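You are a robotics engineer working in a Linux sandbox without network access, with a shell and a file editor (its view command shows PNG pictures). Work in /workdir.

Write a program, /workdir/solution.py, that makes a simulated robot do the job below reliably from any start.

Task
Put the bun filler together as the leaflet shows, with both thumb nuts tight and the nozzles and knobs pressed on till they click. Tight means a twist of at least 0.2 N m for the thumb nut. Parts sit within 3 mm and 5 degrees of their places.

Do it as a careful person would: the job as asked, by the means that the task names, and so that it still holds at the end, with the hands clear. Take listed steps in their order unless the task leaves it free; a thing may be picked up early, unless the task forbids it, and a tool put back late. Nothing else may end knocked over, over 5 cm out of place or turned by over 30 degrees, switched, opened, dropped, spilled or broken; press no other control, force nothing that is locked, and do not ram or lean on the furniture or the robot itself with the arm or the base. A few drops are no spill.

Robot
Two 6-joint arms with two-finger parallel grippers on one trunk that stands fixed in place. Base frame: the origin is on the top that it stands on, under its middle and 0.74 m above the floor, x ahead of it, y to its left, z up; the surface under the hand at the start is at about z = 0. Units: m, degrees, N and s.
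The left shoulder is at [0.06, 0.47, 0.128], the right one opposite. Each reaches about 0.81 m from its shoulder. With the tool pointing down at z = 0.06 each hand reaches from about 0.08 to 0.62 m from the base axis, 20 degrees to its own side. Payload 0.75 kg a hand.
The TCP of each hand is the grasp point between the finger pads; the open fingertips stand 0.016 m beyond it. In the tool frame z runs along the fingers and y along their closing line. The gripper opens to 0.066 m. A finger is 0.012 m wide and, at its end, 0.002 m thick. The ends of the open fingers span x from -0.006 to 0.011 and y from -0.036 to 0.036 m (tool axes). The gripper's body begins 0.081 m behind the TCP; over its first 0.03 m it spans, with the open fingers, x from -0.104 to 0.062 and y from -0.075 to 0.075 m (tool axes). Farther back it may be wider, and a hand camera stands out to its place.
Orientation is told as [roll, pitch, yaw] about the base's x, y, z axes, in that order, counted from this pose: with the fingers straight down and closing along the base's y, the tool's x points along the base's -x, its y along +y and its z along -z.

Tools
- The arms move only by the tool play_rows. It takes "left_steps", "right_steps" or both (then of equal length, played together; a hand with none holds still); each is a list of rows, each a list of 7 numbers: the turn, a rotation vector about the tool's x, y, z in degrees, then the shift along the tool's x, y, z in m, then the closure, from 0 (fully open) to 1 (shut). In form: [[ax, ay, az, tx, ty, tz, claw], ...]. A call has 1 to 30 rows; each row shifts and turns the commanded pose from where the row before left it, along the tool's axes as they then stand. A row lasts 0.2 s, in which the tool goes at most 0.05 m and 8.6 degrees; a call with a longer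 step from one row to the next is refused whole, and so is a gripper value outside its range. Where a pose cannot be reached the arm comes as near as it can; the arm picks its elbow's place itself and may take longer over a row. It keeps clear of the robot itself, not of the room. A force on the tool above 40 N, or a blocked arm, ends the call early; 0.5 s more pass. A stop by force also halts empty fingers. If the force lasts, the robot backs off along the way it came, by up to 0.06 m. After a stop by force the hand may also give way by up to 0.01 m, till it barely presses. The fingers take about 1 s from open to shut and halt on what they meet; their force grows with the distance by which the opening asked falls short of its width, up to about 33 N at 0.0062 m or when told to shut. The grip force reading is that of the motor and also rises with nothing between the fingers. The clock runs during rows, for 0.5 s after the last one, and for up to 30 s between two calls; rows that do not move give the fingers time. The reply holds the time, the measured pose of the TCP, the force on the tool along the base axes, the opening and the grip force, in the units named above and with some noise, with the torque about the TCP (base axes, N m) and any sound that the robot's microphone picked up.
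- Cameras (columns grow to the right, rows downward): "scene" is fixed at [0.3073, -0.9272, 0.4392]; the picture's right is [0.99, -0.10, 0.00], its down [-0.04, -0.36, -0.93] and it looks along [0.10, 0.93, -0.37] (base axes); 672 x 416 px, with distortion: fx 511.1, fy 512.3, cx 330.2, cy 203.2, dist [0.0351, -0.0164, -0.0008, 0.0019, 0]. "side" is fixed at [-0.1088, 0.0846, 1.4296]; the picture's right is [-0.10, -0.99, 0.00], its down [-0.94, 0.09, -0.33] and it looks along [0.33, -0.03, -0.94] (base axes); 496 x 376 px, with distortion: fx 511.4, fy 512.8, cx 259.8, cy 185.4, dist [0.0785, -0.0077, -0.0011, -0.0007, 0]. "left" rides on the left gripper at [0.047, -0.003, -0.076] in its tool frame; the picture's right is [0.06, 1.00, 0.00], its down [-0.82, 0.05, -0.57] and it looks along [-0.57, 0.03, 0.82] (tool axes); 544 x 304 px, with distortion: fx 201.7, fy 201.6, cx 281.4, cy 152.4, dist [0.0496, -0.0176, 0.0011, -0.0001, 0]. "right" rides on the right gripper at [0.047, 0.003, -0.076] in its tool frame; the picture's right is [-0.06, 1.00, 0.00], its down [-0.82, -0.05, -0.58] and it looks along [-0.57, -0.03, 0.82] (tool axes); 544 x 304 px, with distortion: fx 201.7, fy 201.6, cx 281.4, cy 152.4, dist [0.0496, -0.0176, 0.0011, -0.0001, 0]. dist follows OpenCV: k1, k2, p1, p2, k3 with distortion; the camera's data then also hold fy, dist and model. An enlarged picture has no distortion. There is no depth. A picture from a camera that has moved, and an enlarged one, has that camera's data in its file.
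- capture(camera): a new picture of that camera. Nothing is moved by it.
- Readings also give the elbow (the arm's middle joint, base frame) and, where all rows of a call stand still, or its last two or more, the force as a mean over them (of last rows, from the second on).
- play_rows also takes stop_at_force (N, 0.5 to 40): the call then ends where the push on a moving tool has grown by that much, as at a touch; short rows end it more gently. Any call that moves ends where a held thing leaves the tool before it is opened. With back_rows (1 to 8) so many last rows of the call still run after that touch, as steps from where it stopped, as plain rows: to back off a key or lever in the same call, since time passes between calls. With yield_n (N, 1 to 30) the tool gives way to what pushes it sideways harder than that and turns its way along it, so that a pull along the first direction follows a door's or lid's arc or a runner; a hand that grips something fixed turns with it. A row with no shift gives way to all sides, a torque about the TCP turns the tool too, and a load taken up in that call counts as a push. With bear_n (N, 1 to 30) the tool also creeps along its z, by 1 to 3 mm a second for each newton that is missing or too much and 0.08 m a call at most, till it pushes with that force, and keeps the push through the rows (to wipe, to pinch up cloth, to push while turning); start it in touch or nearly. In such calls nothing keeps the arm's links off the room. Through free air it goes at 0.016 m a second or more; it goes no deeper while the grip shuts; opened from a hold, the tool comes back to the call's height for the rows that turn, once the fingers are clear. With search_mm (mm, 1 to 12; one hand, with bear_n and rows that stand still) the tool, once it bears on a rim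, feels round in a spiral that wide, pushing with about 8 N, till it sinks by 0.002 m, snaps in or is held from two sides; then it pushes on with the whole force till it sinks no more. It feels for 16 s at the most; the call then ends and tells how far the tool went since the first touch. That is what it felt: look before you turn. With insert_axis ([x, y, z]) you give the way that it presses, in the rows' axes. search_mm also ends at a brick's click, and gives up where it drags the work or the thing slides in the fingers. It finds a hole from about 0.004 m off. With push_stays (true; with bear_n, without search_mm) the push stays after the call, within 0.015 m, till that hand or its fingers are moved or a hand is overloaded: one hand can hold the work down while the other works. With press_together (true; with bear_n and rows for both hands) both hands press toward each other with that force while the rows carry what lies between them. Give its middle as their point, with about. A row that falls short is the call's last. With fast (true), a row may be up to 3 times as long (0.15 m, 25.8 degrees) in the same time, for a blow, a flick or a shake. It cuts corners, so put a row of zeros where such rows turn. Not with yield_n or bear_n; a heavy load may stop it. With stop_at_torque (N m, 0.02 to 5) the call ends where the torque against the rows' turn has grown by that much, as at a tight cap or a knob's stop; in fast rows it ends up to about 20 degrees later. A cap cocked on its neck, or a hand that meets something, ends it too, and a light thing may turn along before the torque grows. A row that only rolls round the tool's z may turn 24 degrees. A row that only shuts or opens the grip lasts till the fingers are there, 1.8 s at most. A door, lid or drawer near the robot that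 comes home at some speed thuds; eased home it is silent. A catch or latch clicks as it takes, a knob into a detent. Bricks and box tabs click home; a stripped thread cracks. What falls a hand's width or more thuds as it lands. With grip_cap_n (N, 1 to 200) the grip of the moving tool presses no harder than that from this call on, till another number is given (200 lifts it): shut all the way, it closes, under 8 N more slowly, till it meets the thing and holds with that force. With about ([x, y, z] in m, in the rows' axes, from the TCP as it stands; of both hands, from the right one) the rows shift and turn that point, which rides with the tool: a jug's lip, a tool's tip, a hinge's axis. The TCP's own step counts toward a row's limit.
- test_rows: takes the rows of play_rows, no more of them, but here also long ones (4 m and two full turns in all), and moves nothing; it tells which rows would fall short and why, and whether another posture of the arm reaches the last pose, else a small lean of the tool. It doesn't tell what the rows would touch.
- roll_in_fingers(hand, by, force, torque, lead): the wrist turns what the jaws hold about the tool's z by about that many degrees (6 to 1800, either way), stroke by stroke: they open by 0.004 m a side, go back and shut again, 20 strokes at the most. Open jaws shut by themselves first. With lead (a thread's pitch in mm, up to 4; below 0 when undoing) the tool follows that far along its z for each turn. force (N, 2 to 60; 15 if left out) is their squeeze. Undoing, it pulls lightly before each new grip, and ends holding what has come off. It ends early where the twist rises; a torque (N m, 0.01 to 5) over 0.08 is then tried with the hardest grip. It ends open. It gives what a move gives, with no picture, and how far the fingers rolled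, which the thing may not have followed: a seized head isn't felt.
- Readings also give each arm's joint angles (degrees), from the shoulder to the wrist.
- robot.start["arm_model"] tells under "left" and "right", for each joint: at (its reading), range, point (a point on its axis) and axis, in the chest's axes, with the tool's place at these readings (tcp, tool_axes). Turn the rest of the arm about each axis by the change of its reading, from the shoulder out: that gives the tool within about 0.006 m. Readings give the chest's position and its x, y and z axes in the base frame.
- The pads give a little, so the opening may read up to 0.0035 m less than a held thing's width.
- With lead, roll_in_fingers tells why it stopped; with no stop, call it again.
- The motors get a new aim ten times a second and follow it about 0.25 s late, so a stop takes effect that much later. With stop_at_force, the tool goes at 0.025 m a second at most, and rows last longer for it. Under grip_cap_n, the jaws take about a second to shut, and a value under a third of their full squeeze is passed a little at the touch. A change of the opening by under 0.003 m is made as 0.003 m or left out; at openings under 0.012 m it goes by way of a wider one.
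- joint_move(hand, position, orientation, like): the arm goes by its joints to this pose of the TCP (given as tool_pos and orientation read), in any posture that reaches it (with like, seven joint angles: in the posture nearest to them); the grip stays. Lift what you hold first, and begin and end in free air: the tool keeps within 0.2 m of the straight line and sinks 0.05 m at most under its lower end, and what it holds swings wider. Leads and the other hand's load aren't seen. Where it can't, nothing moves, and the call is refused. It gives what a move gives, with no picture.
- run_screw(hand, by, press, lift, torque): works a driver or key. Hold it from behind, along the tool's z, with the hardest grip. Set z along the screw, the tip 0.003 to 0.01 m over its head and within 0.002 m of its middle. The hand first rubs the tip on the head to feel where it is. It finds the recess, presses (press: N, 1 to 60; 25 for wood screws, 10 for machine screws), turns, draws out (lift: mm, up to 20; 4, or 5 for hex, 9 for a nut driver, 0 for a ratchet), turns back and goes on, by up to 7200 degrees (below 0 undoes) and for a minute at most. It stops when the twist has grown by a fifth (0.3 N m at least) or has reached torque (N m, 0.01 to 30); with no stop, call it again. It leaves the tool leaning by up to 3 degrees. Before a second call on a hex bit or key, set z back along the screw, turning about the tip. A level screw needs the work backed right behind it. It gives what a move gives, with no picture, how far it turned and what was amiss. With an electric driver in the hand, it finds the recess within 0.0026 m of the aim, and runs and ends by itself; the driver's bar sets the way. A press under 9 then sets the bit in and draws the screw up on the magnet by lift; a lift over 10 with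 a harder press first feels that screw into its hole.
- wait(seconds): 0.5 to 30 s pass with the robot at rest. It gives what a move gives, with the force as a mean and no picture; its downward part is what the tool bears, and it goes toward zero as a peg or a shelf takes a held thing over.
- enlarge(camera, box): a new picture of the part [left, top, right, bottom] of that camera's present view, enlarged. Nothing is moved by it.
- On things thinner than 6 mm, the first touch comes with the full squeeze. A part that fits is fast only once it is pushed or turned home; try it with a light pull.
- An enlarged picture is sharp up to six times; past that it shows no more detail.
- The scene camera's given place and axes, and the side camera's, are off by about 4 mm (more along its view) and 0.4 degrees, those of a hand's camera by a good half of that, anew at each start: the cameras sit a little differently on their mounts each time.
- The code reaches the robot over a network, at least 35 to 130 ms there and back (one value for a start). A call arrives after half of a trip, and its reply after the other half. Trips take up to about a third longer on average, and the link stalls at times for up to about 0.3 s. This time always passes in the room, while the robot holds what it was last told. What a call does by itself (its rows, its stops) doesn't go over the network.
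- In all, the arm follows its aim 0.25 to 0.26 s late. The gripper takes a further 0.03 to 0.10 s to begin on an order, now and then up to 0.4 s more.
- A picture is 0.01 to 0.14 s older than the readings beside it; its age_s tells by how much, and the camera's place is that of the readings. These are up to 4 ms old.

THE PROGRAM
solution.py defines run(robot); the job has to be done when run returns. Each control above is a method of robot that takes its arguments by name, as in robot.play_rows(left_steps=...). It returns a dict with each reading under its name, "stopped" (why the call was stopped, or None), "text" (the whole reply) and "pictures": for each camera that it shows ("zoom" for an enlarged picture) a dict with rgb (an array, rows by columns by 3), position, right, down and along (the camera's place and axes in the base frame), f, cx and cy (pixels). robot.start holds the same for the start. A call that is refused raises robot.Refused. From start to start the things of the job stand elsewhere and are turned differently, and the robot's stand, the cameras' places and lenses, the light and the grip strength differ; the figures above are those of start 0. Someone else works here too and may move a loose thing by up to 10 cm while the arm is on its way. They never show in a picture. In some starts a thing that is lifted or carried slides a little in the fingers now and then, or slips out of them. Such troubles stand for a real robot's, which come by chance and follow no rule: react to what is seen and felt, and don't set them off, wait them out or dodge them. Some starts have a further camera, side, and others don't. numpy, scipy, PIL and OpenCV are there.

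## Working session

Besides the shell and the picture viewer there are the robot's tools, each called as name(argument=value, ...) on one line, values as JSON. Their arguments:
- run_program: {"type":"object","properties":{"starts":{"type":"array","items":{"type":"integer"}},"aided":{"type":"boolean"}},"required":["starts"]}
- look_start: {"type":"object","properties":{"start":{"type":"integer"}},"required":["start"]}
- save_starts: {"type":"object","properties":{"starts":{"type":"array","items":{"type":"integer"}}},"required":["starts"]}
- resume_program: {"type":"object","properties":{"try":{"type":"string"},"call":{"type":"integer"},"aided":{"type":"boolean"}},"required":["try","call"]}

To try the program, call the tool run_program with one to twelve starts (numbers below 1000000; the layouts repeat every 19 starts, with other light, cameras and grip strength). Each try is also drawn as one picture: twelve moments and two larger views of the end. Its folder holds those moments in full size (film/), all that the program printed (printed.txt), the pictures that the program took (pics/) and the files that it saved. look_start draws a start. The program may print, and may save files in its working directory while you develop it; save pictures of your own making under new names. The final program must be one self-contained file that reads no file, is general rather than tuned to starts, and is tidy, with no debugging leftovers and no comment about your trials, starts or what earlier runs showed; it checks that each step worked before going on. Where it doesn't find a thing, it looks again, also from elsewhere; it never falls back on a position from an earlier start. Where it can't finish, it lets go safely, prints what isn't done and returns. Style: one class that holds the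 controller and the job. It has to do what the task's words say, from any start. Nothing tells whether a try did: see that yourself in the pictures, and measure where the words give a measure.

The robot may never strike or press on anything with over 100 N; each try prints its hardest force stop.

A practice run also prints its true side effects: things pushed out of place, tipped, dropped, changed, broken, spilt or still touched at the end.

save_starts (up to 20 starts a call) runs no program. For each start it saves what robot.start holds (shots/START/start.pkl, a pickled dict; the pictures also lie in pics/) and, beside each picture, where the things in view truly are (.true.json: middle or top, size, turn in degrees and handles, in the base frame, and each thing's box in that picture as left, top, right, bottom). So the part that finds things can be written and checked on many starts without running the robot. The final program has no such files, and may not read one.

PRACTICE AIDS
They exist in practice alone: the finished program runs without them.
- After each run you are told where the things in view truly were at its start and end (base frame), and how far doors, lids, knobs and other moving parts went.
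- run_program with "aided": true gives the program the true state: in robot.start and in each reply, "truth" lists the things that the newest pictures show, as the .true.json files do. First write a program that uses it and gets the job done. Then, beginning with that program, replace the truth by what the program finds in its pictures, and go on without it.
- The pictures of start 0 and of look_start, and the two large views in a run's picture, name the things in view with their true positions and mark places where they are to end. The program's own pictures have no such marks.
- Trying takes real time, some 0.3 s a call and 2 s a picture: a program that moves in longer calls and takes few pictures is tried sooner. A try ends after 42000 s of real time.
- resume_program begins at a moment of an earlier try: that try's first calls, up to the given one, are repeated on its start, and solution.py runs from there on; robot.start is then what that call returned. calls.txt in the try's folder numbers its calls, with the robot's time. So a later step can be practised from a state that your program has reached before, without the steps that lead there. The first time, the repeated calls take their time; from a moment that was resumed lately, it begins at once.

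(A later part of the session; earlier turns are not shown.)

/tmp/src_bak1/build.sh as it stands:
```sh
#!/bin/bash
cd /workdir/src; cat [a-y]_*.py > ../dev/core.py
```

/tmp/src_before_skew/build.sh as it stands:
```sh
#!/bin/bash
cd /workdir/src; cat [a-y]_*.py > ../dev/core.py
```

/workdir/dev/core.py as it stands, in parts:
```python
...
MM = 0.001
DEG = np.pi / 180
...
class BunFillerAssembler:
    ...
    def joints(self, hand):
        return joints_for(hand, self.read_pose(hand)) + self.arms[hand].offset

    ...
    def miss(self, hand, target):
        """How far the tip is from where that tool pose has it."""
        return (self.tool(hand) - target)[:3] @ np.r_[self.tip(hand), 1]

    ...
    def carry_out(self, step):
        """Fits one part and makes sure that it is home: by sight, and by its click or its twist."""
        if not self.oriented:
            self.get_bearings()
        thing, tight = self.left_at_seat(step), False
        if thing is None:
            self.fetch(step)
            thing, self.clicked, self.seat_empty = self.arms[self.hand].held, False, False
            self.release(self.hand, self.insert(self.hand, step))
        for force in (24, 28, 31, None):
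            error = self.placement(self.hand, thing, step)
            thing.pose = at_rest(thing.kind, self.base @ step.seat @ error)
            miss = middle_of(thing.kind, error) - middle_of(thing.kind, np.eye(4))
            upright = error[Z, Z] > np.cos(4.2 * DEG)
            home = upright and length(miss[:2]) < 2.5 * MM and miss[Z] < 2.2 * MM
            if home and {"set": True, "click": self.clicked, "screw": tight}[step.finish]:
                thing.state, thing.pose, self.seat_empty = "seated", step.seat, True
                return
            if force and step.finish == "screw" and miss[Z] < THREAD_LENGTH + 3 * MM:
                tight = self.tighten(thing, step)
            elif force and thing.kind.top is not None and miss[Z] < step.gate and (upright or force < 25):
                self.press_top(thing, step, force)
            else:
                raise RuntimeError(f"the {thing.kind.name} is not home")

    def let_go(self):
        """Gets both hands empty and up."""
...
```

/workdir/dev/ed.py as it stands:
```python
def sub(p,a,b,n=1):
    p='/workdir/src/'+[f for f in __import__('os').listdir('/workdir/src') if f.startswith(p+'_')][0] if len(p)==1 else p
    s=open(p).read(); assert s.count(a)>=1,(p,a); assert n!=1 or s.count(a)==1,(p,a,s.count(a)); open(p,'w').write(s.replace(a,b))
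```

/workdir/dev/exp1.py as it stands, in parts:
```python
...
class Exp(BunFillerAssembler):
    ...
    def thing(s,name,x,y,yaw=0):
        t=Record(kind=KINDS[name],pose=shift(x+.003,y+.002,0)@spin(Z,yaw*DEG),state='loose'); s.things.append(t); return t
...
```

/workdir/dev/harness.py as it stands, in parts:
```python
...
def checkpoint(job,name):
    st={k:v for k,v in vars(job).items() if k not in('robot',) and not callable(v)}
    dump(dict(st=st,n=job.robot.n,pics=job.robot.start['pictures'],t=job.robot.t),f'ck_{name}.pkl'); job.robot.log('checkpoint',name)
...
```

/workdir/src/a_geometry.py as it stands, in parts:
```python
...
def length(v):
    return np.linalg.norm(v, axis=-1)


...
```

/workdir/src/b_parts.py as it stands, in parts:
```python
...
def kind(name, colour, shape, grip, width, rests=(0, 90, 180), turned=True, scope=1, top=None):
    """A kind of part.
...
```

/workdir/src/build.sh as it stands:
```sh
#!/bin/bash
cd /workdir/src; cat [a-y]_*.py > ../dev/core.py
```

run_program(starts=[33,51,36,27], aided=true)

```text
start 33: the program ran to its end; ended at 1871 s after 1424 calls; force stops 0; side effects: none; picture: runs/047_start33/film.png
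truly, at the start (base frame, m): filler base middle [0.391, 0.032, 0.076], turned -88.0 degrees; inlet valve middle [0.495, -0.059, 0.011], turned 11.0 degrees; outlet valve middle [0.195, 0.184, 0.011], turned -111.0 degrees; pump barrel middle [0.574, 0.329, 0.035], turned -143.0 degrees; piston middle [0.396, -0.201, 0.044], turned -105.0 degrees; rod guide middle [0.293, -0.181, 0.008], turned -178.0 degrees; inlet valve middle [0.446, 0.238, 0.011], turned -130.0 degrees; outlet valve middle [0.247, -0.033, 0.011], turned -155.0 degrees; pump barrel middle [0.096, 0.046, 0.035], turned 45.0 degrees; piston middle [0.35, -0.284, 0.044], turned -118.0 degrees; rod guide middle [0.163, -0.319, 0.008], turned -149.0 degrees; clamp plate middle [0.267, 0.255, 0.005], turned -93.0 degrees; push bar middle [0.434, 0.395, 0.007], turned -151.0 degrees; hopper lid middle [0.53, 0.225, 0.018], turned -90.0 degrees; thumb nut middle [0.257, -0.095, 0.011], turned 131.0 degrees; nozzle middle [0.375, -0.425, 0.018], turned 107.0 degrees
truly, at the end (base frame, m): filler base middle [0.389, 0.031, 0.076], turned -88.0 degrees; inlet valve middle [0.408, -0.001, 0.047], turned 13.0 degrees; outlet valve middle [0.353, -0.056, 0.047], turned -110.0 degrees; pump barrel middle [0.407, -0.002, 0.071], turned 173.0 degrees; piston middle [0.409, -0.056, 0.108], turned -74.0 degrees; rod guide middle [0.406, -0.002, 0.108], turned -159.0 degrees; inlet valve middle [0.409, -0.055, 0.047], turned 98.0 degrees; outlet valve middle [0.352, -0.002, 0.047], turned -152.0 degrees; pump barrel middle [0.409, -0.056, 0.071], turned -30.0 degrees; piston middle [0.407, -0.002, 0.108], turned -100.0 degrees; rod guide middle [0.408, -0.056, 0.108], turned -162.0 degrees; clamp plate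 middle [0.408, -0.028, 0.048], turned -88.0 degrees; push bar middle [0.407, -0.029, 0.135], turned 91.0 degrees; hopper lid middle [0.39, 0.143, 0.161], turned -103.0 degrees; thumb nut middle [0.406, 0.057, 0.063], turned -55.0 degrees; nozzle middle [0.351, -0.002, 0.071], turned -86.0 degrees
Setback: the piston is not home

start 51: the program ran to its end; ended at 1701 s after 1215 calls; force stops 0; side effects: none; picture: runs/047_start51/film.png
truly, at the start (base frame, m): filler base middle [0.398, -0.03, 0.076], turned -90.0 degrees; inlet valve middle [0.196, -0.103, 0.011], turned -8.0 degrees; outlet valve middle [0.51, 0.083, 0.011], turned -29.0 degrees; pump barrel middle [0.284, 0.148, 0.035], turned 13.0 degrees; piston middle [0.26, -0.422, 0.044], turned -91.0 degrees; rod guide middle [0.375, -0.239, 0.008], turned -113.0 degrees; inlet valve middle [0.505, -0.023, 0.011], turned 68.0 degrees; outlet valve middle [0.286, 0.055, 0.011], turned -4.0 degrees; pump barrel middle [0.339, 0.405, 0.035], turned 24.0 degrees; piston middle [0.446, -0.33, 0.044], turned 29.0 degrees; rod guide middle [0.196, -0.233, 0.008], turned -50.0 degrees; clamp plate middle [0.193, 0.262, 0.005], turned -154.0 degrees; push bar middle [0.431, 0.389, 0.007], turned 83.0 degrees; hopper lid middle [0.566, 0.263, 0.018], turned 34.0 degrees; thumb nut middle [0.22, -0.166, 0.011], turned -115.0 degrees; nozzle middle [0.276, -0.085, 0.018], turned 152.0 degrees
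truly, at the end (base frame, m): filler base middle [0.397, -0.03, 0.076], turned -90.0 degrees; inlet valve middle [0.415, -0.063, 0.047], turned -39.0 degrees; outlet valve middle [0.358, -0.118, 0.047], turned -30.0 degrees; pump barrel middle [0.414, -0.117, 0.071], turned 83.0 degrees; piston middle [0.414, -0.064, 0.108], turned -56.0 degrees; rod guide middle [0.414, -0.117, 0.108], turned -128.0 degrees; inlet valve middle [0.415, -0.117, 0.047], turned 54.0 degrees; outlet valve middle [0.358, -0.064, 0.047], turned -4.0 degrees; pump barrel middle [0.414, -0.064, 0.071], turned -64.0 degrees; piston middle [0.414, -0.117, 0.108], turned 57.0 degrees; rod guide middle [0.414, -0.064, 0.108], turned -48.0 degrees; clamp plate middle [0.414, -0.091, 0.048], turned 90.0 degrees; push bar middle [0.415, -0.09, 0.135], turned 89.0 degrees; hopper lid middle [0.402, 0.082, 0.161], turned 18.0 degrees; thumb nut middle [0.415, -0.005, 0.063], turned -168.0 degrees; nozzle middle [0.358, -0.063, 0.07], turned 63.0 degrees
Setback: the barrel is not where it was

start 36: the program ran to its end; ended at 1659 s after 1189 calls; force stops 0; side effects: none; picture: runs/047_start36/film.png
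truly, at the start (base frame, m): filler base middle [0.394, -0.03, 0.076], turned -90.0 degrees; inlet valve middle [0.144, 0.148, 0.011], turned 28.0 degrees; outlet valve middle [0.287, -0.019, 0.011], turned -36.0 degrees; pump barrel middle [0.504, 0.067, 0.035], turned 177.0 degrees; piston middle [0.174, -0.031, 0.044], turned 47.0 degrees; rod guide middle [0.299, -0.419, 0.008], turned -32.0 degrees; inlet valve middle [0.495, 0.148, 0.011], turned 19.0 degrees; outlet valve middle [0.1, 0.168, 0.011], turned -107.0 degrees; pump barrel middle [0.376, 0.239, 0.035], turned -120.0 degrees; piston middle [0.223, -0.354, 0.044], turned 41.0 degrees; rod guide middle [0.117, -0.231, 0.008], turned 138.0 degrees; clamp plate middle [0.294, 0.293, 0.005], turned 87.0 degrees; push bar middle [0.259, 0.098, 0.007], turned 121.0 degrees; hopper lid middle [0.566, 0.298, 0.018], turned 5.0 degrees; thumb nut middle [0.124, -0.107, 0.011], turned -177.0 degrees; nozzle middle [0.299, -0.281, 0.018], turned -3.0 degrees
truly, at the end (base frame, m): filler base middle [0.394, -0.03, 0.076], turned -90.0 degrees; inlet valve middle [0.411, -0.064, 0.047], turned -3.0 degrees; outlet valve middle [0.355, -0.063, 0.047], turned -39.0 degrees; pump barrel middle [0.411, -0.118, 0.071], turned -159.0 degrees; piston middle [0.411, -0.064, 0.108], turned 12.0 degrees; rod guide middle [0.411, -0.118, 0.108], turned -1.0 degrees; inlet valve middle [0.411, -0.117, 0.047], turned -118.0 degrees; outlet valve middle [0.355, -0.118, 0.047], turned -123.0 degrees; pump barrel middle [0.411, -0.064, 0.071], turned 164.0 degrees; piston middle [0.411, -0.118, 0.108], turned 56.0 degrees; rod guide middle [0.411, -0.065, 0.108], turned 107.0 degrees; clamp plate middle [0.411, -0.092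, 0.048], turned 90.0 degrees; push bar middle [0.412, -0.091, 0.135], turned 90.0 degrees; hopper lid middle [0.4, 0.082, 0.161], turned -25.0 degrees; thumb nut middle [0.411, -0.176, 0.063], turned 173.0 degrees; nozzle middle [0.356, -0.064, 0.07], turned -151.0 degrees
Setback: the outlet valve is not where it was

start 27: the program ran to its end; ended at 2534 s after 1965 calls; force stops 1, the hardest at 40 N; side effects: none; picture: runs/047_start27/film.png
truly, at the start (base frame, m): filler base middle [0.379, -0.04, 0.076], turned -89.0 degrees; inlet valve middle [0.492, 0.069, 0.011], turned -17.0 degrees; outlet valve middle [0.201, -0.121, 0.011], turned 171.0 degrees; pump barrel middle [0.512, 0.365, 0.035], turned -136.0 degrees; piston middle [0.483, -0.286, 0.044], turned 58.0 degrees; rod guide middle [0.251, -0.056, 0.008], turned -27.0 degrees; inlet valve middle [0.322, 0.217, 0.011], turned 60.0 degrees; outlet valve middle [0.254, 0.054, 0.011], turned 158.0 degrees; pump barrel middle [0.367, 0.378, 0.035], turned 77.0 degrees; piston middle [0.62, -0.378, 0.044], turned -43.0 degrees; rod guide middle [0.12, -0.156, 0.008], turned -126.0 degrees; clamp plate middle [0.192, 0.289, 0.005], turned 67.0 degrees; push bar middle [0.442, 0.217, 0.007], turned 128.0 degrees; hopper lid middle [0.606, 0.205, 0.018], turned -113.0 degrees; thumb nut middle [0.297, -0.459, 0.011], turned 20.0 degrees; nozzle middle [0.401, -0.272, 0.018], turned -41.0 degrees
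truly, at the end (base frame, m): filler base middle [0.379, -0.04, 0.076], turned -89.0 degrees; outlet valve middle [0.341, -0.073, 0.047], turned 142.0 degrees; pump barrel middle [0.396, -0.073, 0.071], turned 136.0 degrees; piston middle [0.396, -0.074, 0.108], turned 89.0 degrees; rod guide middle [0.398, -0.127, 0.108], turned 14.0 degrees; inlet valve middle [0.397, -0.073, 0.047], turned -44.0 degrees; outlet valve middle [0.341, -0.128, 0.047], turned 144.0 degrees; pump barrel middle [0.397, -0.127, 0.071], turned 9.0 degrees; piston middle [0.398, -0.127, 0.108], turned 53.0 degrees; rod guide middle [0.396, -0.073, 0.108], turned -152.0 degrees; clamp plate middle [0.397, -0.101, 0.048], turned 91.0 degrees; push bar middle [0.396, -0.101, 0.135], turned 93.0 degrees; hopper lid middle [0.606, 0.205, 0.018], turned -113.0 degrees; thumb nut middle [0.398, -0.185, 0.063], turned 84.0 degrees; nozzle middle [0.401, -0.272, 0.018], turned -41.0 degrees; thumb nut middle [0.396, -0.015, 0.063], turned -102.0 degrees
Setback: the barrel is not where it was
Setback: the knob is not home
Setback: the knob is not home
Setback: the knob is not home
Setback: the knob is not home
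Setback: the knob is not home
Setback: the knob is not home
Setback: the knob is not home
Setback: the knob is not home
Setback: the knob is not home
Setback: the knob is not home
FAILED 15
```

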